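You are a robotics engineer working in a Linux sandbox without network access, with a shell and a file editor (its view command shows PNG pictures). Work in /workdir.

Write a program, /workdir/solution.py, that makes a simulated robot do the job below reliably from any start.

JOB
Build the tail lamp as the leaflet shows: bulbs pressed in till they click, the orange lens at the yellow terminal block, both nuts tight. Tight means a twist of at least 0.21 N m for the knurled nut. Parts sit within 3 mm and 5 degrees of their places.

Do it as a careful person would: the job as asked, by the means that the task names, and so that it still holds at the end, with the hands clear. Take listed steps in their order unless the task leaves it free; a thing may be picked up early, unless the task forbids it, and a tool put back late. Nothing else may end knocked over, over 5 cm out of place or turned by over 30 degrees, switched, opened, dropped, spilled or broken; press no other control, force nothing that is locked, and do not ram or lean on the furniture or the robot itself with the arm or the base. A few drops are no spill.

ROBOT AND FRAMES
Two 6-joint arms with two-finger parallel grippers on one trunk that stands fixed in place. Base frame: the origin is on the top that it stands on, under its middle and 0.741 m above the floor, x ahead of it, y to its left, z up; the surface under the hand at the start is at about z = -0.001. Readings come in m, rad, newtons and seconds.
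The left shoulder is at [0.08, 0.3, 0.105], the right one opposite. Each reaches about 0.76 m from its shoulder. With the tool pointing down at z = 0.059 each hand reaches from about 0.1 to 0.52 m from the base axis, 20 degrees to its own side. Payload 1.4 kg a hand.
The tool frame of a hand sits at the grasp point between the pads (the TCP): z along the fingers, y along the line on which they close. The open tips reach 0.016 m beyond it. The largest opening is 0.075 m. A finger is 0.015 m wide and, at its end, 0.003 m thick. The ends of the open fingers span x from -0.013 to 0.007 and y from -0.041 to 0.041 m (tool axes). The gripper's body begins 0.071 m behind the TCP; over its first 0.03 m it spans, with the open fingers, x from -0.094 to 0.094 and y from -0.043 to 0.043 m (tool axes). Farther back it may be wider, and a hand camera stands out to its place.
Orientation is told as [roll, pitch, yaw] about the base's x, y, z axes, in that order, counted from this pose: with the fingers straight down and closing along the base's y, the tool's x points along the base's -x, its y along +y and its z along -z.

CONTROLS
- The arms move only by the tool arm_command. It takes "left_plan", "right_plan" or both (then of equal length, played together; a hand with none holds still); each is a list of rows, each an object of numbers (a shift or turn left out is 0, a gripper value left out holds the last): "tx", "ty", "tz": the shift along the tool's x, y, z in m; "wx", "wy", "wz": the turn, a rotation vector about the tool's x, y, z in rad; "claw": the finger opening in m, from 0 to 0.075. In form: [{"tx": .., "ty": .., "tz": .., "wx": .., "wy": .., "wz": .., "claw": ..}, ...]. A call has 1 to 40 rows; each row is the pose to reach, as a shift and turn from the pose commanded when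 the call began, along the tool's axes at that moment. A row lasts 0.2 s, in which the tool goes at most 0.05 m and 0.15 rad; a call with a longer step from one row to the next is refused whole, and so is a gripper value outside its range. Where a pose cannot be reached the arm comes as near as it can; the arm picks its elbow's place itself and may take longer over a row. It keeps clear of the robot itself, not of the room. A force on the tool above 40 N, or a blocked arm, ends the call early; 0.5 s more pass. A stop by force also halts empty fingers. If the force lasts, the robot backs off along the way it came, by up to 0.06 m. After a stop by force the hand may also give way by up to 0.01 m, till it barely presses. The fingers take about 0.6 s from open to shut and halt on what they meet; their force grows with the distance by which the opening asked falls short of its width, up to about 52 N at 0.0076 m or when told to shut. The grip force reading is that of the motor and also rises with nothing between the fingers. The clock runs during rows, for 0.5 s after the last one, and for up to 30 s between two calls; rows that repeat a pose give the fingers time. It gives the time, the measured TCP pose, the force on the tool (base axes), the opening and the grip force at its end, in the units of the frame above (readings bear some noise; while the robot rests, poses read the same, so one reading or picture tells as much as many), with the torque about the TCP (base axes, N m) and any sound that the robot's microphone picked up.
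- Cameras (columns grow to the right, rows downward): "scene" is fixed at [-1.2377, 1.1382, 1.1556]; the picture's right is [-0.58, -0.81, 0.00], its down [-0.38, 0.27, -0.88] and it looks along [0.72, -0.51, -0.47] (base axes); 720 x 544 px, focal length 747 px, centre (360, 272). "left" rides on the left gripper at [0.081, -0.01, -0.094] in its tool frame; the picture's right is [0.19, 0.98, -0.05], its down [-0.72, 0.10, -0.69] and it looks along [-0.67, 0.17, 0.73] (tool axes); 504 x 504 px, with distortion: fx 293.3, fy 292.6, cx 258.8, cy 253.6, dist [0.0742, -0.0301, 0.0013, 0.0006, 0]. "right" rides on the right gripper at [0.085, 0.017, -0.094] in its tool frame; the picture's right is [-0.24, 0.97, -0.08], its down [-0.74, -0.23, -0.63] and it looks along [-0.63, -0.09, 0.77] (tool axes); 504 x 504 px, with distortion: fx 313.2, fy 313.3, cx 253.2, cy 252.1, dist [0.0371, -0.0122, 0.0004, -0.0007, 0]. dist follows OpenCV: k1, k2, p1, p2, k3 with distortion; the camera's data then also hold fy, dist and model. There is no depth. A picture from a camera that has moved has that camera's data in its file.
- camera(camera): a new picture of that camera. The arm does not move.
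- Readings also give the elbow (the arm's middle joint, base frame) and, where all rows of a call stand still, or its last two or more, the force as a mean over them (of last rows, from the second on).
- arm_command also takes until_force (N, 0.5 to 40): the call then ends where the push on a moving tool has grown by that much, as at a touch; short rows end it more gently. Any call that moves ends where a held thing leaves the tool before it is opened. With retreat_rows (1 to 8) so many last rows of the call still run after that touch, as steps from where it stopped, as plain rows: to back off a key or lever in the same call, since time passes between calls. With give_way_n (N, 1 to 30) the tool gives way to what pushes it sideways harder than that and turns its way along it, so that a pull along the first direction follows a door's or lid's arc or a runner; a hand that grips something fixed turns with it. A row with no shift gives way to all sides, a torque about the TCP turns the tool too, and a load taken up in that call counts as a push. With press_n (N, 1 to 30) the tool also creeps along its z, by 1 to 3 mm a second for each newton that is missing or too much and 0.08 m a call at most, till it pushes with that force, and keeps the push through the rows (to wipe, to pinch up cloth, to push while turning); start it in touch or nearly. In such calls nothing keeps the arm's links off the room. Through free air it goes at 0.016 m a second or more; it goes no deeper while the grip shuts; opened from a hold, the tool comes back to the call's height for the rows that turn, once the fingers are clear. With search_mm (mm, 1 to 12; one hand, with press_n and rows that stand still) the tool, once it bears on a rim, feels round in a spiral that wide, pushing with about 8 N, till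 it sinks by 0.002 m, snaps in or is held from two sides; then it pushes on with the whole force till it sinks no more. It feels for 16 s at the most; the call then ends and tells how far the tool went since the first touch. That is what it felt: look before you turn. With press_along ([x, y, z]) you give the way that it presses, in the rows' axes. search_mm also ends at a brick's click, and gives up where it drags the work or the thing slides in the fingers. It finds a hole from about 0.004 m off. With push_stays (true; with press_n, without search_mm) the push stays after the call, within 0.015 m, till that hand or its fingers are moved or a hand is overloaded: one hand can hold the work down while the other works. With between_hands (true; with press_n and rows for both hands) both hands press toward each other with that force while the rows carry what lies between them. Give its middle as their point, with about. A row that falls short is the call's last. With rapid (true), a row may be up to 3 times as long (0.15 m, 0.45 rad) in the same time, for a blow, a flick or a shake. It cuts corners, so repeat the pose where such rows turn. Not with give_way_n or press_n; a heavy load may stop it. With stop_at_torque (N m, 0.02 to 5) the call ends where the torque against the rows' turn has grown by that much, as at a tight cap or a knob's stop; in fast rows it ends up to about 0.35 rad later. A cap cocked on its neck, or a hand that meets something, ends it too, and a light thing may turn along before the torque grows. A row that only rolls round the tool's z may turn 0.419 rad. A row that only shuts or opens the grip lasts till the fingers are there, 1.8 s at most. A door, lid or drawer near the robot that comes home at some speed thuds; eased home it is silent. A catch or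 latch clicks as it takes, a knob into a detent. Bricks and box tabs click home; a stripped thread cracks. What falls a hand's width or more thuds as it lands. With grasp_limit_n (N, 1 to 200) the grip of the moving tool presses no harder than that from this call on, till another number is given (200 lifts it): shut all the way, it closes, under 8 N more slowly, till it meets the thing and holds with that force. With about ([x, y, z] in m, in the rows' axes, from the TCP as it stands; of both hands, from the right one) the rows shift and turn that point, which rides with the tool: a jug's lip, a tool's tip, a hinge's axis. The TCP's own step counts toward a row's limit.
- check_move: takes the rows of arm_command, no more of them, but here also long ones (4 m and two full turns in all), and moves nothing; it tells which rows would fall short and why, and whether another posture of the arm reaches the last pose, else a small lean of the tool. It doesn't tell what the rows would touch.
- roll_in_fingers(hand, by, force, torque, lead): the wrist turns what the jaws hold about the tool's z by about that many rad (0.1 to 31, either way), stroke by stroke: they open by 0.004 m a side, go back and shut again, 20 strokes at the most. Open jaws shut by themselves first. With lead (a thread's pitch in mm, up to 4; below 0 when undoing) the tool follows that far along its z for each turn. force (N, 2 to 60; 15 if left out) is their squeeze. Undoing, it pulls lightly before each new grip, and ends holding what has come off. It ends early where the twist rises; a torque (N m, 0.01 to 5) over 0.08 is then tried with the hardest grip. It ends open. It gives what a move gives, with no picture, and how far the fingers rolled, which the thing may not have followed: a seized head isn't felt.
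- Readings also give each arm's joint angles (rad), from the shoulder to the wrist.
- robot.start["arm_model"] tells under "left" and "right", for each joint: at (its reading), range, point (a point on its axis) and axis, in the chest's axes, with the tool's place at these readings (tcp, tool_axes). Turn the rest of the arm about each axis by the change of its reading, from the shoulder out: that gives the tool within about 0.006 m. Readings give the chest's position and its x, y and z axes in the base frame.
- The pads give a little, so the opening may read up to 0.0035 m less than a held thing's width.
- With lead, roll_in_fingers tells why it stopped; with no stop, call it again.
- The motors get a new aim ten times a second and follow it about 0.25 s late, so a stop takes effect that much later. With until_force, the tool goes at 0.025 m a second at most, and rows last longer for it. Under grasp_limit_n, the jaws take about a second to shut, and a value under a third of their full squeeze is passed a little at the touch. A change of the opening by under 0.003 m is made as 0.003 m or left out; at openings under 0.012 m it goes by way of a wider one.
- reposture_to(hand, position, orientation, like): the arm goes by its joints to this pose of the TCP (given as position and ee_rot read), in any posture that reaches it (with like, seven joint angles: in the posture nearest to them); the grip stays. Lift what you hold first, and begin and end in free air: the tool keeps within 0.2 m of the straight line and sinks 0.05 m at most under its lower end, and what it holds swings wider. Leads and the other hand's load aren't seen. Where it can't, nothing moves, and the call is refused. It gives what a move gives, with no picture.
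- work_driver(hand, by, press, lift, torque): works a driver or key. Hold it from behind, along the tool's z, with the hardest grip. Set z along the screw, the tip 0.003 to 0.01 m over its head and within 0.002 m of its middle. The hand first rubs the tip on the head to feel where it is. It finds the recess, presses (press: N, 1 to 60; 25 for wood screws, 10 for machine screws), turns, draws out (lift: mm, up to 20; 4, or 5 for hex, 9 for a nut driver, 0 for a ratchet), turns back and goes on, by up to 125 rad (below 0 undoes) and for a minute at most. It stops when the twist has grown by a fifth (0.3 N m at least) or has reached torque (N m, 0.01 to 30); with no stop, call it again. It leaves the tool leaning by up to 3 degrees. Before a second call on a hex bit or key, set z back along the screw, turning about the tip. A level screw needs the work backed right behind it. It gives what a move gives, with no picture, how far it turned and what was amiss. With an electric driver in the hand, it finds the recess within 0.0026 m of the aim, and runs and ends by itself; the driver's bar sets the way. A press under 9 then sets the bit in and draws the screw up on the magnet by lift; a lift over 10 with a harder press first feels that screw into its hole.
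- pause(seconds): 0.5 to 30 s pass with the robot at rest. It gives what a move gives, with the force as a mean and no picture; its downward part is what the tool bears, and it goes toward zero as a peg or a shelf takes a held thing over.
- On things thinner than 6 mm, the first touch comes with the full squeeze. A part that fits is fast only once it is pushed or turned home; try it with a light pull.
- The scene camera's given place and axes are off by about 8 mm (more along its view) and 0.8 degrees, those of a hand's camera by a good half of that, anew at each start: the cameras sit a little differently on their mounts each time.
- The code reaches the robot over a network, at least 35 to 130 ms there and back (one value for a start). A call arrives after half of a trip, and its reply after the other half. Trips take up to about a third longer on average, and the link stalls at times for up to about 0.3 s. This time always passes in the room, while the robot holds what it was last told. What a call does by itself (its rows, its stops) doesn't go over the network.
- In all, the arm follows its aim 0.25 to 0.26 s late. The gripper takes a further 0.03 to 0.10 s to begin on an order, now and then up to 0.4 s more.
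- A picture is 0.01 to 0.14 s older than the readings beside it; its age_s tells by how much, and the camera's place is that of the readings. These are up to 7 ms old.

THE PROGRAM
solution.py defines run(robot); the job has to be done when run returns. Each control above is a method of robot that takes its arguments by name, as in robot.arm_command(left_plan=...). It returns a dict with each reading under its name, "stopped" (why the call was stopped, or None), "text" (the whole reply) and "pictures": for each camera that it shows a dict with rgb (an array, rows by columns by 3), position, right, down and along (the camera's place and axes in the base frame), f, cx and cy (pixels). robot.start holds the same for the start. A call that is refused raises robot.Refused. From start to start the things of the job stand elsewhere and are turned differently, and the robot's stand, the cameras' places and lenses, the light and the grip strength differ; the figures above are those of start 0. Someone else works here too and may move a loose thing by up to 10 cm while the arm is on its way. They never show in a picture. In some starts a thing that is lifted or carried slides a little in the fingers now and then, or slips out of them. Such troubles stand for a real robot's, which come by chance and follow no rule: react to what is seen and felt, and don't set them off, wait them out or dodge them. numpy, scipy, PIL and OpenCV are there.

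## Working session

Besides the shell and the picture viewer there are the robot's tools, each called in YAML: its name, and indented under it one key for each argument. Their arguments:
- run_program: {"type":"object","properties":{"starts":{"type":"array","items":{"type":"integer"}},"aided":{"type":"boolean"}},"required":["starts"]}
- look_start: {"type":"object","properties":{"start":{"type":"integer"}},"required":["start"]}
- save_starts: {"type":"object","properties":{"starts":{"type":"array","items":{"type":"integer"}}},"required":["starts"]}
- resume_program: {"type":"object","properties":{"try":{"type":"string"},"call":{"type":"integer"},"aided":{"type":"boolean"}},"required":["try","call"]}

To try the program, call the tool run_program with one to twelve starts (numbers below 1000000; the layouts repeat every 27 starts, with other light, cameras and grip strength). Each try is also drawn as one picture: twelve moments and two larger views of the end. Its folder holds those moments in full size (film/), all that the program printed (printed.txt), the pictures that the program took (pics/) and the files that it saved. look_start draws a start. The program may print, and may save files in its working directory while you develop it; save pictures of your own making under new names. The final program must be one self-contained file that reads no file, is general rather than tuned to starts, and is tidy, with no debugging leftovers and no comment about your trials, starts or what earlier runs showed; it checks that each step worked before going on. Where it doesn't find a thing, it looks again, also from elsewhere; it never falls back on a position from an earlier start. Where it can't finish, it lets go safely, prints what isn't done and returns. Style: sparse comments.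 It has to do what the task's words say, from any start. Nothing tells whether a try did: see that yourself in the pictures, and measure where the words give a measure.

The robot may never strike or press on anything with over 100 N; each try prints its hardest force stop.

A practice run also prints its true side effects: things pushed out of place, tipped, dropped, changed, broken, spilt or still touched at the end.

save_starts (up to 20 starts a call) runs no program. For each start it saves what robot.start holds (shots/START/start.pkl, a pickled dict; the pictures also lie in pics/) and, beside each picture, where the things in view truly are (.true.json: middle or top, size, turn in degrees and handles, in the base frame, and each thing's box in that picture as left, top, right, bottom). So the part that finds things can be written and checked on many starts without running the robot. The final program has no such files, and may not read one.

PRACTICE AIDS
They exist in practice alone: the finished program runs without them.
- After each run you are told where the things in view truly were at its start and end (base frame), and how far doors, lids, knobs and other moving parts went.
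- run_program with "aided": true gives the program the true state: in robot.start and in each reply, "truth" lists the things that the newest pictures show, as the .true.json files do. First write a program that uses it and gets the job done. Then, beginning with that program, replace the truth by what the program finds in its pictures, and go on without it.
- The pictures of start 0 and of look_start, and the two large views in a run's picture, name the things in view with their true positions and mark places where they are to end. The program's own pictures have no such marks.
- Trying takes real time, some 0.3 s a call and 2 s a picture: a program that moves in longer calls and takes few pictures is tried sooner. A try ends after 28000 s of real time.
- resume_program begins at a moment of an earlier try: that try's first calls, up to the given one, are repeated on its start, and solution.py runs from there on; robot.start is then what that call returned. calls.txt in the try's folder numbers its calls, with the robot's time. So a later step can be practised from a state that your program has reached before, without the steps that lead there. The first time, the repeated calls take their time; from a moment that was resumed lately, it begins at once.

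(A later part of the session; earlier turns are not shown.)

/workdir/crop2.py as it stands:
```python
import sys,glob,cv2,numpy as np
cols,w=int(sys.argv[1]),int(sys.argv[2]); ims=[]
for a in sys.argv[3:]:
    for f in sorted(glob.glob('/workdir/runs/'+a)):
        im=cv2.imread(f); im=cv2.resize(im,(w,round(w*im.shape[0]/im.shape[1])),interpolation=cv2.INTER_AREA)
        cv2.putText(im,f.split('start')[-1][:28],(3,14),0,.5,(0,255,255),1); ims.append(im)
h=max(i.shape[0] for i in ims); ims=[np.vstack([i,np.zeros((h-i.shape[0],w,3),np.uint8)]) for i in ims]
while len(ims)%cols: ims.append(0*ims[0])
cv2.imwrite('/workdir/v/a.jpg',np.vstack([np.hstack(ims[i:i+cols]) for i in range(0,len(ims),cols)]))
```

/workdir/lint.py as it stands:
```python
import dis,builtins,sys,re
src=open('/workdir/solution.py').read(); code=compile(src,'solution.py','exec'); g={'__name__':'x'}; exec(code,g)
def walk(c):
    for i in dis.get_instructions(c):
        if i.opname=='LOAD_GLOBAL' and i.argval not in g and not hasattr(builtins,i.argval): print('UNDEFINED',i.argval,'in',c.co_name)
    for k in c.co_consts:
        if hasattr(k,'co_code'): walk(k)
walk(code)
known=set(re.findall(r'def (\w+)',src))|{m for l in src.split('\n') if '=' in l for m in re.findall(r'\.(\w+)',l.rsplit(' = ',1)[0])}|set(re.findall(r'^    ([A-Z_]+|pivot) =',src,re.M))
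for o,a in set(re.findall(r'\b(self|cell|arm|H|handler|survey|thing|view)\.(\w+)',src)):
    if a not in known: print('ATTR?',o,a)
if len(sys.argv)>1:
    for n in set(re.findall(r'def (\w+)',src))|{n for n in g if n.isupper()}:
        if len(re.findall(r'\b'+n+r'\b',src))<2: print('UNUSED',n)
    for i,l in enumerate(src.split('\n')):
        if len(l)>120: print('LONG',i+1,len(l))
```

```bash
cd /workdir; ./lg 044 194 8;  python3 crop2.py 1 1700 '044_start194/side.jpg'
```

```text
455 GRASP right bezel [ 394.09 -310.08 20.28] [-0.01 0.01 1. ] cost 3.2 tilt -20.0 gap 72
 track grasp bezel 0.88 credit 0.90 [ 0.47 -0.01 0.04 -1.74 -0.68 -2.86]
465 settle right 1.8 -> 0.4 in 3 [-0.36 0.03 -0.33]
468 LIFT bezel 17.6 [0.2, -0.2, -3.2] [-0.02, -0.06, -0.01]
```

View /workdir/v/a.jpg

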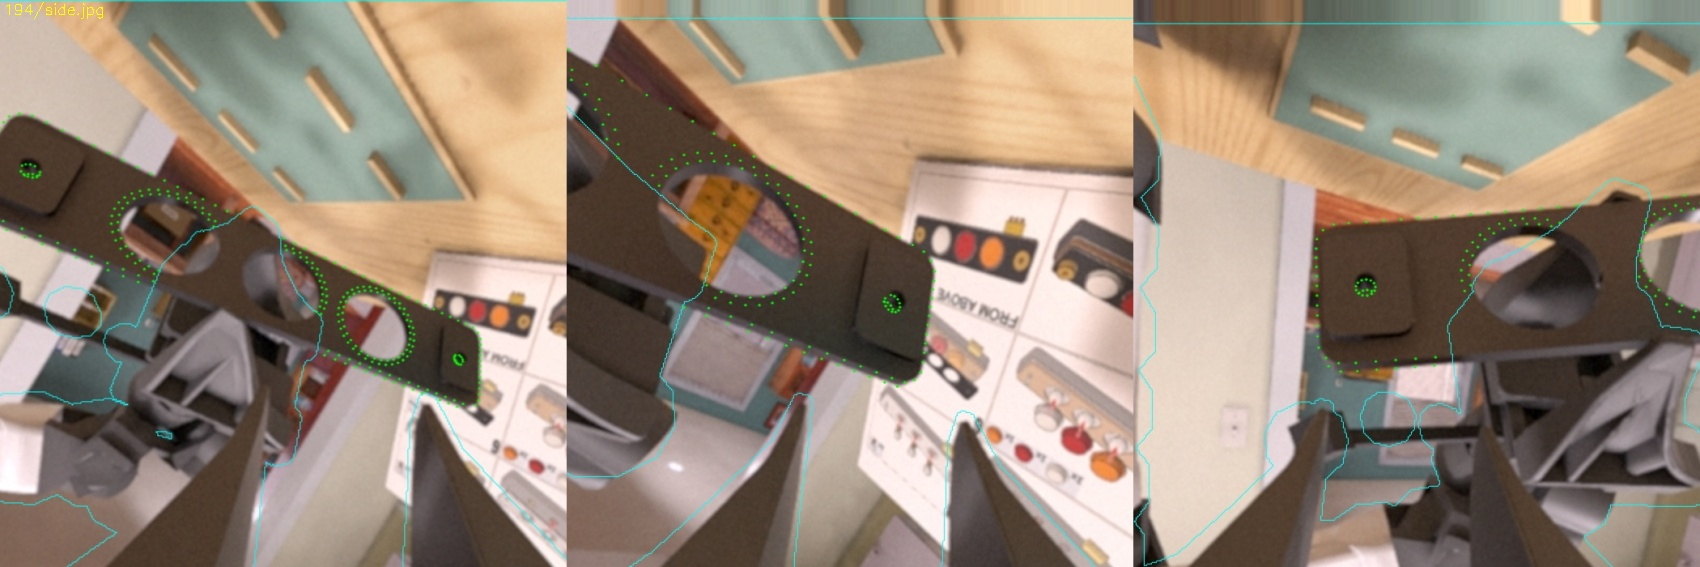

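```bash
cd /workdir && cat build.sh && wc src/*.py && cat src/g_hands.py
```

```text
#!/bin/bash
cd /workdir; cat src/[a-h]_*.py > solution.py
for f in "$@"; do cat dev/$f.py >> solution.py; done
python3 lint.py
  109   407  2891 src/a_geom.py
  256  1620 11128 src/b_shapes.py
  279  1652 13821 src/c_arm.py
  322  2014 15695 src/d_vision.py
  384  2248 19891 src/e_cell.py
  179  1169  9801 src/f_survey.py
  203  1367 10950 src/g_hands.py
  302  1573 14249 src/h_job.py
 2034 12050 98426 total
# ---------------------------------------------------------------- handling the parts

HOVER = 0.04
ROUGH = (1.2 * MM, 1.2 * MM, 0.04)
WIDTH = {'lens': 41, 'bulb': 22, 'nut': 26, **dict.fromkeys(PLATES, 56)}
SQUEEZE = {'lens': 25, 'bulb': 35, 'nut': 30, **dict.fromkeys(PLATES, 35)}
FINGERTIPS_AT = {'lens': 13, 'nut': 6, **dict.fromkeys(PLATES, -3.5)}


def feet(kind):
    return np.outer(STUDS, X) if kind in PLATES else ring(WIDTH[kind] / 2.5, 0, 4)


def grips(thing, lean):
    """The ways to hold a part leaning by up to so many degrees, as its poses in the tool's frame, and their costs."""
    kind, k = thing.kind, thing.k
    tilt, offset, short = grid(np.radians(np.arange(-lean, lean + 1, 5)),
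                               (0, 20, 40, 55, 70, 85) if kind in PLATES else (0,),
                               (0, 2.5) if kind == 'bulb' and lean > 90 else (0,)).T
    overhang = (TIP - PAD[2]) * np.cos(tilt) + np.maximum(0.007 * np.sin(tilt), -0.004 * np.sin(tilt))
    height = GLASS * k if kind == 'bulb' else FINGERTIPS_AT[kind] * k + overhang
    held_at = np.outer(offset * k, -X) + np.outer(height, Z)
    ways = pose(PAD + np.outer(short * MM, Z), about(Y, tilt) @ FINGERS_DOWN) @ pose(-held_at)
    return ways, (tilt / (0.5 if lean < 40 else 1.5)) ** 2 + (offset / 60) ** 2 + short


class Hands:
    def __init__(self, cell):
        self.cell = cell

    def postures(self, arm, thing, T, ways, lift=HOVER):
        """For each way to hold a part that is at T: the cost of its best turn about its own axis, that pose,
        and the room beside the fingers."""
        cell, gap, flat = self.cell, WIDTH[thing.kind] * thing.k + 0.006, thing.kind in PLATES
        if not flat:
            T = pose(T[:3, 3], swing(Z, T[:3, 2]) @ about(Z, np.arctan2(T[1, 2], T[0, 2])))
        poses = T @ pose(R=about(Z, np.arange(0, 6.28, np.pi if flat else np.pi / 12)))
        tools = shifted(poses @ inv(ways)[:, None], 0.006 * flat * Z).reshape(-1, 4, 4)
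        q, above = arm.joints_for(tools), arm.joints_for(shifted(tools, lift * Z))
        leeway = np.minimum(arm.leeway(q), arm.leeway(above))
        clear, room = np.where(leeway > 0.04, 1.0, 0), np.zeros(len(q))
        for posture in (q, above):
            ok = clear > 0
            clear[ok] = np.clip(cell.clearance(arm, posture[ok], gap, [thing], cell.table, False), 0, clear[ok])
        beneath = [cell.board] + [part for part in cell.lamp if part.reach > 0.1]
        room[ok] = cell.clearance(arm, q[ok], gap, [thing] + beneath, -1, False)
        cost = (4 * np.exp(-room / 0.004) + 4 * np.exp(-clear / 0.003) + 4 * np.exp(-leeway / 0.15) + 0.1 * q[:, 5] ** 2
                + (between(tools[:, :3, 2], -Z) / 0.5) ** 2 + (tools[:, 2, 1] / 0.2) ** 2)
        cost[clear == 0] = np.inf
        for failed in cell.failed_grips:
            cost += 6 * np.exp(-norm(twist_of(tools @ inv(failed), failed[:3, 3]) / np.repeat([0.03, 0.4], 3), axis=1))
        cost, room = cost.reshape(len(ways), -1), room.reshape(len(ways), -1)
        best = cost.argmin(1)
        return cost.min(1), poses[best], room[np.arange(len(ways)), best]

    def plan(self, arm, thing, T, lean, goals=(), lift=HOVER):
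        """The best grip on a part at T that also serves at a goal: cost, the part's pose, the grip, the opening."""
        ways, awkward = grips(thing, lean)
        cost, poses, room = self.postures(arm, thing, T, ways)
        ok = np.isfinite(cost)
        if len(goals) and ok.any():
            cost[ok] += np.min([self.postures(arm, thing, goal, ways[ok], lift)[0] for goal in goals], 0)
        best = (cost + awkward).argmin()
        gap = WIDTH[thing.kind] * thing.k + np.clip(room[best] + 0.003, 0.005, 0.016)
        return cost[best] + awkward[best], poses[best], ways[best], min(gap, 0.075)

    def grasp(self, arm, thing, plan):
        cell, flat = self.cell, thing.kind in PLATES
        _, thing.T, grip, gap = plan
        cell.travel(arm, arm.joints_for(shifted(thing.T @ inv(grip), HOVER * Z)), gap)
        view = cell.photo(arm)
        doubt = spread(0.0025, 0.001 + 0.002 * flat, 0.02, 0.03)
        share = track(thing, [view], cell.things, doubt, draws=400, count=1)
        if share < 0.65 and credit(thing, [view], cell.things) < 0.45:
            raise Lost(thing, 'is no longer where it was seen')
        tool = thing.T @ inv(grip)
        arm.glide(shifted(tool, 0.02 * Z))
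        arm.settle(shifted(tool, 0.02 * Z), [PAD], (1.5 * MM, 4 * MM, 0.05), 4)
        arm.glide(shifted(tool, 0.001 * Z), 0.03)
        arm.settle(tool, [PAD], ROUGH, 5)
        reached = arm.error(tool, [PAD], (0.0045, 0.0035 + 0.003 * flat, 0.1)) < 1
        if reached:
            arm.fingers(0, SQUEEZE[thing.kind])
        if not reached or abs(arm.gap + 0.001 - WIDTH[thing.kind] * thing.k) > 0.004:
            cell.failed_grips.append(tool)
            raise Lost(thing, 'was missed by the fingers' if reached else 'could not be reached as it lies')
        arm.held, arm.grip, arm.clicked = thing, inv(arm.tool) @ thing.T, False
        arm.grip[1, 3] -= put(arm.grip @ inv(grip), PAD)[1]
        arm.bias = arm.bias + arm.burden(arm.q)

    def lift(self, arm):
        start, thing = arm.tool, arm.held
        arm.rise(HOVER / 2, 0.03, free=False)
        if arm.tool[2, 3] < start[2, 3] + 0.013 and abs(arm.force[2]) > 4:
            arm.glide(start, 0.02, free=False)
            self.release(arm)
            raise Lost(thing, 'is stuck where it lies')
        arm.rise(start[2, 3] + HOVER - arm.tool[2, 3])
        if not self.holds(arm):
            raise Setback(f'the {thing.name} has slipped')

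    def hold_down(self, arm, spots, force):
        """Presses shut fingertips on one of the spots, the earlier in the list the better."""
        cell = self.cell
        index, tilt, aside, spin = grid(range(len(spots)), np.arange(0, 1.2, 0.1), (-0.6, -0.3, 0, 0.3, 0.6),
                                        np.arange(0, 6.2, 0.52)).T
        P = spots[index.astype(int)]
        back = bearing(np.arctan2(*(arm.base - spots[0])[1::-1]) + aside, tilt).T
        tools = pose(P, swing(Z, back) @ about(Z, spin) @ FINGERS_DOWN) @ pose(-TIP * Z)
        q, above = (arm.joints_for(shifted(tools, z * Z)) for z in (0.016, HOVER))
        leeway = np.minimum(arm.leeway(q), arm.leeway(above))
        ok = np.flatnonzero(leeway > 0.1)
        ok = ok[np.argsort((0.2 * index + 2 * tilt + aside ** 2 + 0.2 * q[:, 5] ** 2 + 0.2 / leeway)[ok])][:400]
        ok = [i for i in ok if cell.clearance(arm, np.array([q[i], above[i]]), 0, floor=cell.table).min() > 0.006]
        tool = tools[ok[cell.travel(arm, above[ok], 0.003)]]
        arm.glide(shifted(tool, 0.012 * Z))
        arm.glide(shifted(tool, -0.003 * Z), 0.02, free=False)
        arm.press(-force * Z, put(arm.tool, TIP * Z), steps=8)

    def holds(self, arm):
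        return arm.held is not None and arm.gap > WIDTH[arm.held.kind] * arm.held.k - 0.008

    def hold_doubt(self, arm):
        lean = 0.06 if arm.held.kind == 'bulb' else 0.02
        A = np.kron(np.eye(2), arm.tool[:3, :3])
        A[:3, 3:] = np.cross(arm.tool[:3, :3].T, arm.held.pivot - put(arm.tool, PAD)).T
        return A @ np.diag([0.0012, 0.0004, 0.0012, lean, 0.06, lean]) ** 2 @ A.T

    def check_hold(self, arm, view):
        """Finds how the part sits in the hand from the hand's own picture."""
        thing, scene, tool = arm.held, self.cell.things, view.T @ inv(arm.mount)
        start = shifted(thing.T, -put(inv(tool), thing.pivot)[1] * tool[:3, 1])
        for widen, enough in ((1, 0.55), (9, 0.55), (1, 0.4)) if self.holds(arm) else ():
            thing.T = start
            if track(thing, [view], scene, widen * self.hold_doubt(arm), draws=200 * widen, count=2) > enough:
                arm.grip = inv(tool) @ thing.T
                return
        raise Setback(f'the {thing.name} has slipped')

    def observe(self, arm):
        """Finds the lamp, the hand and what it holds from both cameras."""
        cell, thing = self.cell, arm.held
        views = [cell.photo(arm), cell.photo(cell.other(arm))]
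        self.check_hold(arm, views[0])
        thing.ride(views[0])
        cell.anchor(views)
        if thing.kind == 'bulb':
            axes = unit(np.vstack([ring(0.2 * i, 1, 6 * i) for i in (1, 2, 3)])) @ thing.T[:3, :3].T
            starts = [thing.T] + orient_bulb(thing, axes, views, cell.things)
            best_fit(thing, starts, views, cell.things, 2 * self.hold_doubt(arm))
        cell.anchor(views, {thing: self.hold_doubt(arm)})
        thing.ride(None)
        arm.grip = inv(arm.tool) @ thing.T
        return views

    def let_go(self, arm, gap):
        arm.bias, arm.held = arm.bias - arm.burden(arm.q), None
        arm.relax()
        arm.fingers(gap)
        arm.rise(0.03)

    def release(self, arm):
        self.let_go(arm, WIDTH[arm.held.kind] * arm.held.k + 0.01)

    def resting_places(self, thing):
        """Poses in which the part could be set down upright."""
        cell = self.cell
        if thing.kind in PLATES:
            return [cell.racks[thing.kind]]
        spots = cell.board.at(grid(np.arange(-180, 181, 20), np.arange(-100, 101, 20), (0,)))
        room = np.min([t.distance(spots + 0.01 * Z) for t in cell.things if t not in (thing, cell.board)], 0)
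        handy = np.minimum(room, 0.06) - 0.15 * np.abs(norm(spots - cell.left.base, axis=1) - 0.3)
        return [pose(spots[i]) for i in peaks(spots, handy, 0.06, 7) if room[i] > thing.reach]

    def lying_places(self, arm, bulb):
        """Poses in which a bulb could be laid down, and what it would cost to stand it up from there."""
        lying = pose(GLASS_R * bulb.k * Z, swing(Z, ring(1, 0.18))) @ pose(-GLASS * bulb.k * Z)
        places = self.resting_places(bulb)
        return [(T, min(self.plan(arm, bulb, T, 60, places)[0], 50)) for place in places[:4] for T in place @ lying]

    def ways_down(self, arm, places):
        options = []
        for T, onward in places:
            cost, poses, _ = self.postures(arm, arm.held, shifted(T, 0.002 * Z), arm.grip[None])
            if np.isfinite(cost[0]):
                options.append((-cost[0] - onward, shifted(poses[0] @ inv(arm.grip), -0.002 * Z)))
        return best_of(options, 6)

    def set_down(self, arm):
        cell, thing = self.cell, arm.held
        tools = self.ways_down(arm, [(T, 0) for T in self.resting_places(thing)])
        if not tools and thing.kind == 'bulb':
            tools = self.ways_down(arm, self.lying_places(arm, thing))
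        while tools:
            tool = tools.pop(cell.travel(arm, arm.joints_for(shifted(np.array(tools), HOVER * Z))))
            arm.glide(shifted(tool, 0.012 * Z))
            arm.glide(shifted(tool, -0.003 * Z), 0.02, free=False)
            if arm.tool[2, 3] < tool[2, 3] + 0.008 or not tools:
                return self.release(arm)
            arm.rise(HOVER)
        raise Setback(f'there is no place to lay the {thing.name} down')
```

```bash
cd /workdir && cat src/h_job.py
```

```text
# ---------------------------------------------------------------- fitting one part

# Heights of a part's underside above the housing's foot, in mm: seated, on the rim of its entry, and safely past that.
SEAT = {'reflector': 25, 'bulb': 14, 'gasket': 29, 'lens': 28.5, 'bezel': 38, 'nut': 42.8}
RIM = {'reflector': 56, 'bulb': 25, 'gasket': 56, 'lens': 35, 'bezel': 59, 'nut': 56}
ENTERED = {'reflector': 53, 'bulb': 19.5, 'gasket': 53, 'lens': 31, 'bezel': 53, 'nut': 52}
ABOVE = {**dict.fromkeys(PLATES, 100), 'bulb': 50, 'lens': 66, 'nut': 70}
OVERTRAVEL = {'lens': 0.01, 'bulb': 0.01, 'nut': 0.008, **dict.fromkeys(PLATES, 0.016)}
LEAN = {'bulb': 20, 'nut': 0, 'lens': 35, **dict.fromkeys(PLATES, 35)}  # degrees between hand and part at the seat
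MOST_LEAD = np.array([0.002, 0.002, 0, 0, 0, 0.015])
TURN_STEP, PITCH = np.pi / 24, 1.0  # rad, mm
TIGHT = 0.21 + 0.12  # N m, with a margin for the noise in the wrist's reading


class Fitting:
    """One step of the leaflet: a part of that name goes into its seat, x mm along the housing."""

    def __init__(self, cell, name, x):
        self.cell, self.hands, self.survey = cell, Hands(cell), Survey(cell)
        self.name, self.kind, self.x = name, name.split()[-1], x
        self.arm = self.thing = None
        self.attempts = self.presses = 0
        self.felt_home, self.idle_twists = False, [0.1, 0.1]

    def seat(self, thing=None, height=None):
        """The seat in the housing's frame, or a pose at that height over it, turned as near as may be to the thing."""
        R = np.eye(3) if thing is None else (inv(self.cell.housing.T) @ thing.T)[:3, :3]
        R = about(Z, np.pi * (R[0, 0] < 0)) if self.kind in PLATES else swing(R[:, 2], Z) @ R
        return pose(np.array([self.x, 0, height or SEAT[self.kind]]) * self.cell.k, R)

    @property
    def goal(self):
        return self.cell.housing.T @ self.seat()

    @property
    def lift(self):
        return (ABOVE[self.kind] - SEAT[self.kind] - 6) * self.cell.k

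    def place_of(self, thing):
        """How far the part is off the seat's axis, and how high its underside is at its lowest and highest, in mm."""
        P = self.cell.housing.local(thing.at(feet(self.kind)))
        off = P - put(self.seat(thing), feet(self.kind) * thing.k) / thing.k
        return norm(off[:, :2], axis=1).max(), P[:, 2].min(), P[:, 2].max()

    def has_entered(self, thing):
        off, _, high = self.place_of(thing)
        return off < 6 and high < ENTERED[self.kind]

    def attempt(self):
        self.take()
        if not self.has_entered(self.thing):
            self.hands.lift(self.arm)
            self.hands.check_hold(self.arm, self.cell.photo(self.arm))
            self.bring()
            self.enter()
        {'bulb': self.click_in, 'nut': self.screw_on}.get(self.kind, self.lay_in)()
        self.verify()

    def take(self):
        """Grips the part so that it can go into its seat; if need be, it is first set down in a handier way."""
        over_seat = shifted(self.goal, np.outer([0, 3, 6, 12], Z) * MM)
        loose = [thing for thing in self.survey.gather(self.name, over_seat) if thing.seat is None]
        loose = [thing for thing in loose if self.has_entered(thing)] or loose
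        for _ in range(4):
            self.arm, self.thing, plan, ready = self.choose(loose)
            self.hands.grasp(self.arm, self.thing, plan)
            if ready:
                return
            self.hands.lift(self.arm)
            self.hands.set_down(self.arm)
            loose = [self.thing]
        raise Lost(self.thing, 'cannot be gripped in a way that suits its seat')

    def choose(self, loose):
        """The arm, the part and the grip to use, and whether that grip serves at the seat."""
        cell, hands, bulb = self.cell, self.hands, self.kind == 'bulb'
        aims = [(LEAN[self.kind], [self.goal], self.lift), (60 if bulb else 35, hands.resting_places(loose[0]))]
        arms = cell.arms[::-1] if self.kind in PLATES else cell.arms
        for limit, arm, aim in itertools.product((11 if bulb else np.inf, np.inf), arms, aims + [(100,)] * bulb):
            cell.park(cell.other(arm))
            plans = {thing: hands.plan(arm, thing, thing.T, *aim) for thing in loose}
            thing = min(plans, key=lambda thing: plans[thing][0])
            if plans[thing][0] < limit:
                return arm, thing, plans[thing], aim is aims[0]
        raise Lost(loose[0], 'cannot be gripped as it lies')

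    def bring(self):
        cell, arm = self.cell, self.arm
        cost, poses, _ = self.hands.postures(arm, self.thing, shifted(self.goal, 0.003 * Z), arm.grip[None], self.lift)
        if np.isinf(cost[0]):
            raise Setback(f'the {self.name} cannot be set in as it is held')
        descent = arm.joints_for(shifted(poses[0] @ inv(arm.grip), np.outer([self.lift + 0.003, -0.003], Z)))
        cell.travel(arm, descent[0])
        self.watch(0.18, descent[1:])

    def watch(self, distance, postures):
        """Takes the other hand's camera to where it sees the seat, clear of the postures that this arm will take."""
        cell, other = self.cell, self.cell.other(self.arm)
        points = put(shifted(self.goal, 0.6 * self.lift * Z), np.vstack([feet(self.kind), ring(35, 0, 4)]) * cell.k)
        azimuth = np.arctan2(*(other.base - points.mean(0))[1::-1])
        self.arm.ahead = postures
        vantages = cell.vantages(other, points, bearing(azimuth, 0.9), distance, ignore=cell.things)
        self.arm.ahead = []
        if len(vantages):
            cell.travel(other, vantages, 0.075)

    def move_to(self, height, beyond=0.0, lead=np.zeros(6)):
        """Moves the part to that height on the seat's axis; if the aim lies beyond it, it may bear on something."""
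        T = self.cell.housing.T @ self.seat(self.thing, height)
        tool = shifted(twist(lead, T[:3, 3]) @ T @ inv(self.arm.grip), -beyond * Z)
        self.arm.glide(tool, 0.02 if beyond else 0.03, free=not beyond)

    def enter(self):
        """Lowers the part into its entry; where it lands on the rim, lifts it and aims off against the miss."""
        arm, thing, rim, lead = self.arm, self.thing, RIM[self.kind], np.zeros(6)
        for _ in range(16):
            self.check_lenses(self.hands.observe(arm))
            off, low, _ = self.place_of(thing)
            if off > 25:
                self.bring()
            elif off > 4 and low < rim + 2:
                arm.rise(0.02)
            elif off > 4 or low > rim + 35:
                self.move_to(np.clip(low, rim + 12, rim + 24))
            else:
                self.move_to(rim + 5, 0, lead)
                self.move_to(rim, OVERTRAVEL[self.kind], lead)
                if self.kind == 'bulb':
                    arm.press(-6 * Z, thing.pivot)
                else:
                    self.hands.observe(arm)
                if self.has_entered(thing):
                    return
                miss = twist_of(thing.T @ inv(self.cell.housing.T @ self.seat(thing, rim)), thing.T[:3, 3])
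                lead = np.clip(lead - 0.5 * miss, -MOST_LEAD, MOST_LEAD)
                self.move_to(rim + 14)
        raise Setback(f'the {self.name} does not go in')

    def check_lenses(self, views):
        """Till the bezel is on, the lenses lie loose and may be knocked off."""
        for lens in [part for part in self.cell.lamp if part.kind == 'lens' and self.kind != 'nut']:
            share, count = support(lens, views, self.cell.things)
            if count > 40 and share < 0.25:
                raise Lost(lens, 'is no longer in its seat')

    def lay_in(self):
        """Lowers the part to its seat; where it hangs on something, shifts it this way and that."""
        for shift in np.vstack([0 * Z, ring(0.003, 0, 4), ring(0.005, 0, 6)]):
            lead = np.r_[shift, 0, 0, 0]
            if shift.any():
                self.move_to(np.mean(self.place_of(self.thing)[1:]) + 1, 0.001, lead)
            self.move_to(SEAT[self.kind], 0.003, lead)
            if self.place_of(self.thing)[2] < SEAT[self.kind] + 6:
                break
        self.hands.release(self.arm)

    def click_in(self):
        for force in (8, 13, 18, 23, 28):
            if self.arm.clicked or not self.arm.press(-force * Z, self.thing.pivot):
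                break
        self.felt_home |= self.arm.clicked
        self.presses += 1
        self.hands.release(self.arm)
        if not self.felt_home and self.presses < 3:
            raise Lost(self.thing, 'has not clicked')

    def arc(self):
        """The hand's poses, seen from the nut, along the longest free clockwise turn about it."""
        cell, arm = self.cell, self.arm
        tools = pose(R=about(Z, np.arange(0, 6.28, TURN_STEP))) @ inv(grips(self.thing, 0)[0][0])
        q = arm.joints_for(self.thing.T @ tools)
        order = np.argsort(-q[:, 5] * arm.axes[5, 2])
        free = (arm.leeway(q) > 0.08) & (cell.clearance(arm, q, arm.gap, [self.thing], cell.table) > 0.003)
        longest = max(np.split(order, np.flatnonzero(~free[order])), key=len)[1:]
        if len(longest) < 5:
            raise Setback('there is no room to turn the nut')
        return tools[longest]

    def screw_on(self):
        cell, arm, nut = self.cell, self.arm, self.thing
        self.hands.release(arm)
        cell.park(cell.other(arm))
        start = np.mean(self.place_of(nut)[1:])
        nut.T = cell.housing.T @ self.seat(height=start)
        arc, gap = self.arc(), arm.gap
        advance = PITCH * (len(arc) - 1) * TURN_STEP / (2 * np.pi)
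        cell.travel(arm, arm.joints_for(shifted(nut.T @ arc[0], 0.025 * Z)))
        cell.anchor([cell.photo(arm)])
        for height in np.arange(start, SEAT['nut'] - 5, -advance):
            nut.T = cell.housing.T @ self.seat(height=max(height, SEAT['nut']))
            tools = nut.T @ arc
            arm.glide(tools[0], 0.03)
            arm.settle(tools[0], [PAD], ROUGH, 3)
            stroke = arm.joints_for(tools)
            self.felt_home = self.turn_nut(stroke[1:], height - advance < SEAT['nut'] + 0.3)
            if self.felt_home:
                self.hands.let_go(arm, gap)
                return self.watch(0.18, [])
            arm.fingers(gap)
            arm.trace(stroke[-2::-1])
        raise Lost(nut, 'does not get tight')

    def turn_nut(self, stroke, near):
        """Turns with a light grip or, near the seat, firmly and step by step; tells whether the nut is tight."""
        arm, idle = self.arm, np.median(self.idle_twists)
        near = near or self.idle_twists[-1] > idle + 0.08
        arm.fingers(0, 200 if near else 18)
        for part in stroke[:, None] if near else [stroke]:
            if abs(arm.gap + 0.0015 - WIDTH['nut'] * self.cell.k) > 0.003 or not arm.trace(part, free=False):
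                raise Lost(self.thing, 'has slipped from the fingers')
            if not near:
                self.idle_twists.append(arm.moment[2])
            elif arm.moment[2] > idle + TIGHT:
                return True
        return False

    def verify(self):
        """Checks with both cameras that the part is in its seat; from then on it counts as part of the lamp."""
        cell, thing = self.cell, self.thing
        views = [cell.photo(arm) for arm in cell.arms]
        thing.seat = self.seat(thing)
        thing.ride(cell.housing)
        cell.anchor(views)
        share = track(thing, views, cell.things, spread(0.0002, 0.002, 0.015, 0.003), draws=400, count=2)
        off, low, high = self.place_of(thing)
        leeway = 4.5 if self.felt_home else 1.8
        if share < 0.45 or off > 2.5 or max(high - SEAT[self.kind], SEAT[self.kind] - low) > leeway:
            raise Lost(thing, 'does not sit in its place')


# ---------------------------------------------------------------- the job

class Job:
    STEPS = ([('reflector', 0)] + [('bulb', x) for x in SOCKETS] + [('gasket', 0)] + list(zip(LENSES, SOCKETS))
             + [('bezel', 0)] + [('nut', x) for x in STUDS])
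    ATTEMPTS = 10

    def __init__(self, robot):
        self.cell = Cell(robot)
        self.hands = Hands(self.cell)
        self.fittings = [Fitting(self.cell, *step) for step in self.STEPS]

    @property
    def undone(self):
        return [fitting for fitting in self.fittings if fitting.thing not in self.cell.lamp]

    def prepare(self):
        calibration = Calibration(self.cell)
        calibration.run()
        Survey(self.cell).run([view for view, *_ in calibration.sightings])

    def work(self):
        troubled = False
        while self.undone:
            fitting = self.undone[0]
            fitting.attempts += 1
            if fitting.attempts > self.ATTEMPTS:
                raise Setback('too many attempts failed')
            try:
                if troubled:
                    self.recover()
                fitting.attempt()
                troubled = False
            except (Setback, self.cell.robot.Refused) as setback:
                print(f'Setback: {setback}.')
                self.cell.forget(getattr(setback, 'thing', None))
                troubled = True

    def recover(self):
        """Gets both hands empty and up in free air; what they held has to be found again."""
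        cell = self.cell
        for arm in cell.arms:
            thing = arm.held
            if self.hands.holds(arm):
                arm.relax()
                self.hands.lift(arm)
                cell.park(cell.other(arm))
                self.hands.set_down(arm)
            elif arm.tool[2, 3] < cell.floor + 0.05:
                self.hands.let_go(arm, arm.gap + 0.008)
            arm.held = None
            cell.forget(thing)

    def withdraw(self):
        for arm in self.cell.arms[::-1] * 2:
            try:
                self.recover()
                self.cell.park(arm)
            except (Setback, self.cell.robot.Refused) as reason:
                print(f'While withdrawing: {reason}.')


def run(robot):
    job = Job(robot)
    try:
        job.prepare()
        job.work()
    except (Setback, robot.Refused) as reason:
        print(f'Stopped: {reason}.')
    job.withdraw()
    missing = ', '.join(fitting.name for fitting in job.undone)
    print(f'Not fitted: {missing}.' if missing else 'The tail lamp is built.')
```

```bash
cd /workdir && cat src/c_arm.py
```

```text
# ---------------------------------------------------------------- one arm

class Arm:
    """Kinematics and motion. Joint angles are as the motors read them; poses are the calibrated ones."""
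    JOINTS = [0, 1, 3, 4, 5, 6]
    SQUARE = np.array([0, 0, 1, 1, 1, 0]) * np.pi / 2
    ELBOW_NEARLY_STRAIGHT = 0.42
    STIFFNESS = np.array([80, 80, 80, 10, 10, 10])  # N m per rad
    DRAG = np.array([4.5, 3.5, 2.8, 5.5, 7, 6.5]) * 1e-3  # rad
    DRAG_UNDER_WEIGHT = np.array([0, 1.06, 1.1, 2.1, 8.3, 0]) * 1e-3  # rad per N m
    SCATTER = 0.002
    SAG = np.array([0, 0.7, 1.5, 4.1, 5.5, 0]) * 1e-3  # rad per N m that the motors don't see
    PLAY_UNDER_WEIGHT = np.array([0, 4.5, 0, 1.9, 2.6, 0]) * 1e-3
    PLAY = np.array([2.8, 0.7, 0.2, 0.4, 0.9, 1.0]) * 1e-3

    def __init__(self, robot, side):
        self.robot, self.side = robot, side
        start = robot.start
        model = start['arm_model'][side]
        self.limits = np.array(model['range'])[self.JOINTS]
        self.limits[2, 0] = self.ELBOW_NEARLY_STRAIGHT
        self.measure_links(model, np.array(start['chest position']))
        self.read(start)
        self.aim, self.play, self.bias = self.q.copy(), np.zeros(6), np.zeros(6)
        self.mount = inv(self.reading) @ View(start['pictures'][side]).T
        self.stand, self.offset, self.trim = np.eye(4), np.zeros(6), np.eye(4)
        self.mask_margin = 14
        self.held = self.grip = None
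        self.clicked = self.placed = False
        self.at_rest = True
        self.unsure, self.ahead = 0.0, []

    def measure_links(self, model, chest):
        T, points, axes = np.eye(4), [], []
        for j, angle in zip(self.JOINTS, self.SQUARE):
            point, axis = model['point'][j] + chest, unit(np.array(model['axis'][j]))
            points.append(put(T, point))
            axes.append(T[:3, :3] @ axis)
            T = T @ twist(np.r_[0, 0, 0, axis * (angle - model['at'][j])], point)
        self.points, self.axes = np.array(points), np.round(axes)
        self.home = pose(put(T, model['tcp'] + chest), FINGERS_DOWN)
        self.points[4] = self.points[5] = [points[5][0], points[5][1], points[4][2]]
        self.base = self.points[0] * [1, 1, 0]

    def links(self, q):
        T, frames = np.eye(4), []
        for j in range(6):
            R = about(self.axes[j], q[..., j] - self.SQUARE[j])
            T = T @ pose(self.points[j] - R @ self.points[j], R)
            frames.append(T)
        return frames

    def forward(self, q):
        return self.links(q)[5] @ self.home

    def jacobian(self, q, point):
        frames = self.links(q)
        axes = np.array([T[:3, :3] @ a for T, a in zip(frames, self.axes)])
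        points = np.array([put(T, p) for T, p in zip(frames, self.points)])
        return np.vstack([np.cross(axes, point - points).T, axes.T])

    def inverse(self, T):
        M = T @ inv(self.home)
        shoulder, elbow, wrist, hub = (complex(p[0], -p[2]) for p in self.points[1:5] - self.base)
        w = put(M, self.points[4]) - self.base
        heading = np.arctan2(w[..., 1], w[..., 0])
        R = about(Z, -heading) @ M[..., :3, :3]
        pitch = np.arctan2(R[..., 0, 2], R[..., 2, 2])
        goal = np.hypot(w[..., 0], w[..., 1]) - 1j * w[..., 2] - (hub - wrist) * np.exp(1j * pitch) - shoulder
        upper, fore = elbow - shoulder, wrist - elbow
        cosine = (abs(goal) ** 2 - abs(upper) ** 2 - abs(fore) ** 2) / (2 * abs(upper * fore))
        bend = np.arccos(np.clip(cosine, -1, 1)) - np.angle(fore / upper)
        lean = np.angle(goal / (upper + fore * np.exp(1j * bend)))
        angles = [heading, lean, bend, pitch - lean - bend, -np.arcsin(np.clip(R[..., 1, 2], -1, 1)),
                  np.arctan2(R[..., 1, 0], R[..., 1, 1])]
        return np.stack(angles, -1) * self.axes.sum(1) + self.SQUARE

    def weight(self, q):
        frames = self.links(q)
        P = [put(T, p) for T, p in zip(frames, self.points)]
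        masses = [(0, P[0]), (1.3, (P[1] + P[2]) / 2), (1.0, (P[2] + P[3]) / 2), (0.45, (P[3] + P[4]) / 2),
                  (0.4, P[5]), (0.8, put(frames[5] @ self.home, [-0.04, 0, -0.1]))]
        moments = [np.cross(sum(m * (at - P[j]) for m, at in masses[j:]), -9.81 * Z) for j in range(6)]
        return np.stack([(T[..., :3, :3] @ a * M).sum(-1) for T, a, M in zip(frames, self.axes, moments)], -1)

    def friction(self, q):
        """How far each joint trails its aim."""
        return self.DRAG + self.DRAG_UNDER_WEIGHT * np.abs(self.weight(q))

    def burden(self, q):
        """How far the joints' aims have to lead to bear what is held."""
        if self.held is None:
            return np.zeros(6)
        J = self.jacobian(q + self.offset, (self.tool_at(q) @ self.grip)[:3, 3])
        return J[2] * WEIGHT.get(self.held.kind, 0) / self.STIFFNESS

    def sag(self, q):
        torque = self.weight(q)
        return self.SAG * torque + self.PLAY_UNDER_WEIGHT * np.tanh(torque / 0.1)

    def tool_at(self, q):
        return self.trim @ self.stand @ self.forward(q + self.offset + self.sag(q))

    def joints_for(self, T):
        q = self.inverse(inv(self.trim @ self.stand) @ T) - self.offset
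        return q - self.sag(q)

    @property
    def tool(self):
        return self.tool_at(self.q + self.play)

    def leeway(self, q):
        """The least room that a joint has to its end."""
        return np.minimum(q - self.limits[:, 0], self.limits[:, 1] - q).min(-1)

    def feasible(self, q, margin=0.02):
        return np.clip(q, self.limits[:, 0] + margin, self.limits[:, 1] - margin)

    def balls(self, q, gap):
        """Centres and radii of balls that stand for the hand and the arm; the camera's comes first."""
        frames = [self.trim @ self.stand @ T for T in self.links(q + self.offset + self.sag(q))]
        hand = np.vstack([[*put(self.mount, -0.013 * Z), 0.019], hand_balls(gap)])
        shoulder, elbow, wrist, hub = self.points[1:5]
        steps = np.linspace(0, 1, 6)[:, None]
        arm = [put(frames[1], shoulder + steps * (elbow - shoulder)),
               put(frames[2], wrist + steps * (elbow - wrist) * X), put(frames[3], [hub + 0.06 * X, wrist + 0.04 * X])]
        centres = np.concatenate([put(frames[5] @ self.home, hand[:, :3])] + arm, -2)
        return centres, np.r_[hand[:, 3], np.full(14, 0.042)]

    def claimed(self):
        """The balls for the arm as it stands and in the postures that it is about to take."""
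        centres, radii = self.balls(np.vstack([self.q, *self.ahead]), self.gap)
        return centres.reshape(-1, 3), np.tile(radii, len(centres))

    def read(self, reply):
        value = lambda name: np.array(reply[f'{self.side}_{name}'], float)
        self.reading = pose(value('position'), Rotation.from_euler('xyz', value('ee_rot')).as_matrix() @ FINGERS_DOWN)
        self.q = self.inverse(self.reading)
        self.gap, self.force, self.moment = float(value('finger_gap')), value('contact_force'), value('moment')

    def note(self, reply):
        self.read(reply)
        self.clicked |= any(sound in str(reply.get('heard')) for sound in ('snap', 'click'))
        if self.held:
            self.held.T = self.tool @ self.grip
        return reply

    def rows(self, aims):
        relative = inv(self.forward(self.aim)) @ self.forward(np.array(aims))
        turns = turn_of(relative)
        for before, v in zip(turns, turns[1:]):
            if norm(v - before) > np.pi:
                v -= 2 * np.pi * unit(v)
        keys = ('tx', 'ty', 'tz', 'wx', 'wy', 'wz')
        return [dict(zip(keys, row)) for row in np.c_[relative[:, :3, 3], turns].round(7).tolist()]

    def command(self, rows, **options):
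        self.placed = self.at_rest = False
        return self.note(self.robot.arm_command(**{self.side + '_plan': rows}, **options))

    def rest(self):
        if not self.at_rest:
            self.note(self.robot.pause(seconds=0.5))
            self.at_rest = True

    def send(self, aims, claw=None, **options):
        """Runs the joint aims as rows, and tells whether all of them were carried out."""
        for first in range(0, len(aims), 40):
            part = aims[first:first + 40]
            rows = [row if claw is None else dict(row, claw=float(claw)) for row in self.rows(part)]
            reply = self.command(rows, **options)
            if reply['stopped'] or 'out of reach' in reply['text']:
                self.aim, self.unsure = self.q.copy(), 0.8
                return False
            self.aim = np.array(part[-1])
            self.play = -self.PLAY * np.tanh((self.aim - self.q) / 0.003)
        return True

    def allows(self, aims):
        rows = self.rows(np.array(aims)[np.linspace(0, len(aims) - 1, min(len(aims), 16)).astype(int)])
        try:
            return 'fall short' not in self.robot.check_move(**{self.side + '_plan': rows})['text']
        except self.robot.Refused:
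            return False

    def ramp(self, aim, step=0.02):
        return list(np.linspace(self.aim, aim, int(np.abs(aim - self.aim).max() / step) + 2)[1:])

    def paced(self, way, speed):
        """Joint waypoints spaced out into rows that start and end gently."""
        way = np.vstack([self.q, way])
        dense = np.vstack([np.linspace(a, b, 8, endpoint=False) for a, b in zip(way, way[1:])] + [way[-1]])
        T = self.forward(dense)
        effort = np.maximum(norm(np.diff(T[:, :3, 3], axis=0), axis=1) / (0.2 * speed),
                            norm(turn_of(inv(T[:-1]) @ T[1:]), axis=1) / 0.1)
        effort = np.r_[0, np.cumsum(effort + 1e-9)]
        count = int(effort[-1]) + 3
        pace = np.minimum(np.minimum(np.arange(count), np.arange(count)[::-1]) + 1, 3)
        marks = np.cumsum(pace) / pace.sum() * effort[-1]
        return np.array([np.interp(marks, effort, dense[:, j]) for j in range(6)]).T

    def follow(self, way, speed=0.15, **options):
        return self.trace(self.paced(way, speed), **options)

    def trace(self, path, claw=None, free=True, **options):
        """Moves through postures, one a row, each joint's aim leading by what its friction takes."""
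        lead, aims = np.zeros(6), []
        for before, q, band in zip(np.vstack([self.q, path]), path, self.friction(path)):
            lead = np.clip(lead + 2 * (q - before), -band, band)
            aims.append(q + lead + self.bias)
        done = self.send(self.ramp(aims[0], 0.04) + aims[1:], claw, **options)
        if done and free:
            off = self.q + self.bias - self.aim
            off = np.where(np.abs(lead) >= band, self.q - path[-1], off - np.clip(off, -band, band))
            self.aim += self.unsure * off  # a stop leaves the commanded pose only roughly known
            self.bias -= 0.35 * (1 - self.unsure) * off
            self.unsure /= 1 + self.unsure
        return done

    def glide(self, T, speed=0.06, **options):
        way = self.joints_for(line(self.tool, T))
        if self.leeway(way[-1]) < 0:
            raise Setback('a pose is out of reach')
        return self.follow(way, speed, **options)

    def rise(self, by, speed=0.04, free=True):
        self.follow(self.feasible(self.joints_for(line(self.tool, shifted(self.tool, by * Z)))), speed, free=free)

    def press(self, force, point):
        """Bears with that force on what the hand touches at the point, if the arm can in its posture."""
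        lead = self.jacobian(self.q + self.offset, point)[:3].T @ force / self.STIFFNESS
        aims = self.ramp(self.q + self.bias + lead + np.clip(lead, -self.friction(self.q), self.friction(self.q)))
        return self.allows(aims) and self.send(aims)

    def relax(self):
        self.send(self.ramp(self.q + self.bias))

    def miss(self, T, points, tolerance):
        """How far points that ride with the tool are from where T has them, in tolerances, and its Jacobian.

        The tolerances are: sideways, in height, and in angle.
        """
        across, height, angle = tolerance
        now = put(self.tool, points)
        jacobians = [self.jacobian(self.q + self.offset, p) for p in now]
        W = np.diag(1 / np.array([across, across, height] * len(now) + [angle] * 3))
        return (W @ np.r_[(put(T, points) - now).ravel(), turn_of(T @ inv(self.tool))],
                W @ np.vstack([J[:3] for J in jacobians] + [jacobians[0][3:]]))

    def error(self, T, points, tolerance):
        return norm(self.miss(T, points, tolerance)[0].reshape(-1, 3), axis=1).max()

    def settle(self, T, points, tolerance, tries=12, free=True):
        """Nudges as few joints as will do, till the points are within the tolerance."""
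        extra = np.zeros(6)
        for _ in range(tries):
            if self.error(T, points, tolerance) < 1:
                return True
            miss, J = self.miss(T, points, tolerance)
            options = []
            for use in itertools.islice(itertools.product((0, 1), repeat=6), 1, None):
                A = J * use
                step = np.linalg.solve(A.T @ A + 200 * np.eye(6), A.T @ miss)
                options.append((-((A @ step - miss) ** 2).sum() - 0.4 * ((A * self.SCATTER) ** 2).sum(), step))
            step, before = best_of(options, 1)[0], self.q
            way = np.sign(step)
            lead = way * (self.friction(before) - 0.5 * self.SCATTER) + np.where(extra * way > 0, extra, 0)
            self.send([before + self.bias + step + lead])
            moved = self.q - before
            stuck = (way != 0) & (moved * way < 0.0008)
            extra = np.clip(np.where(stuck, extra + 0.0015 * way, 0), -0.006, 0.006)
            if free:
                self.bias -= np.where(stuck | (way == 0), 0, 0.2 * (moved - step))
        return self.error(T, points, tolerance) < 1

    def fingers(self, gap, force=200):
        self.command([dict(claw=float(np.clip(gap, 0, 0.075)))] * 2, grasp_limit_n=force)
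```

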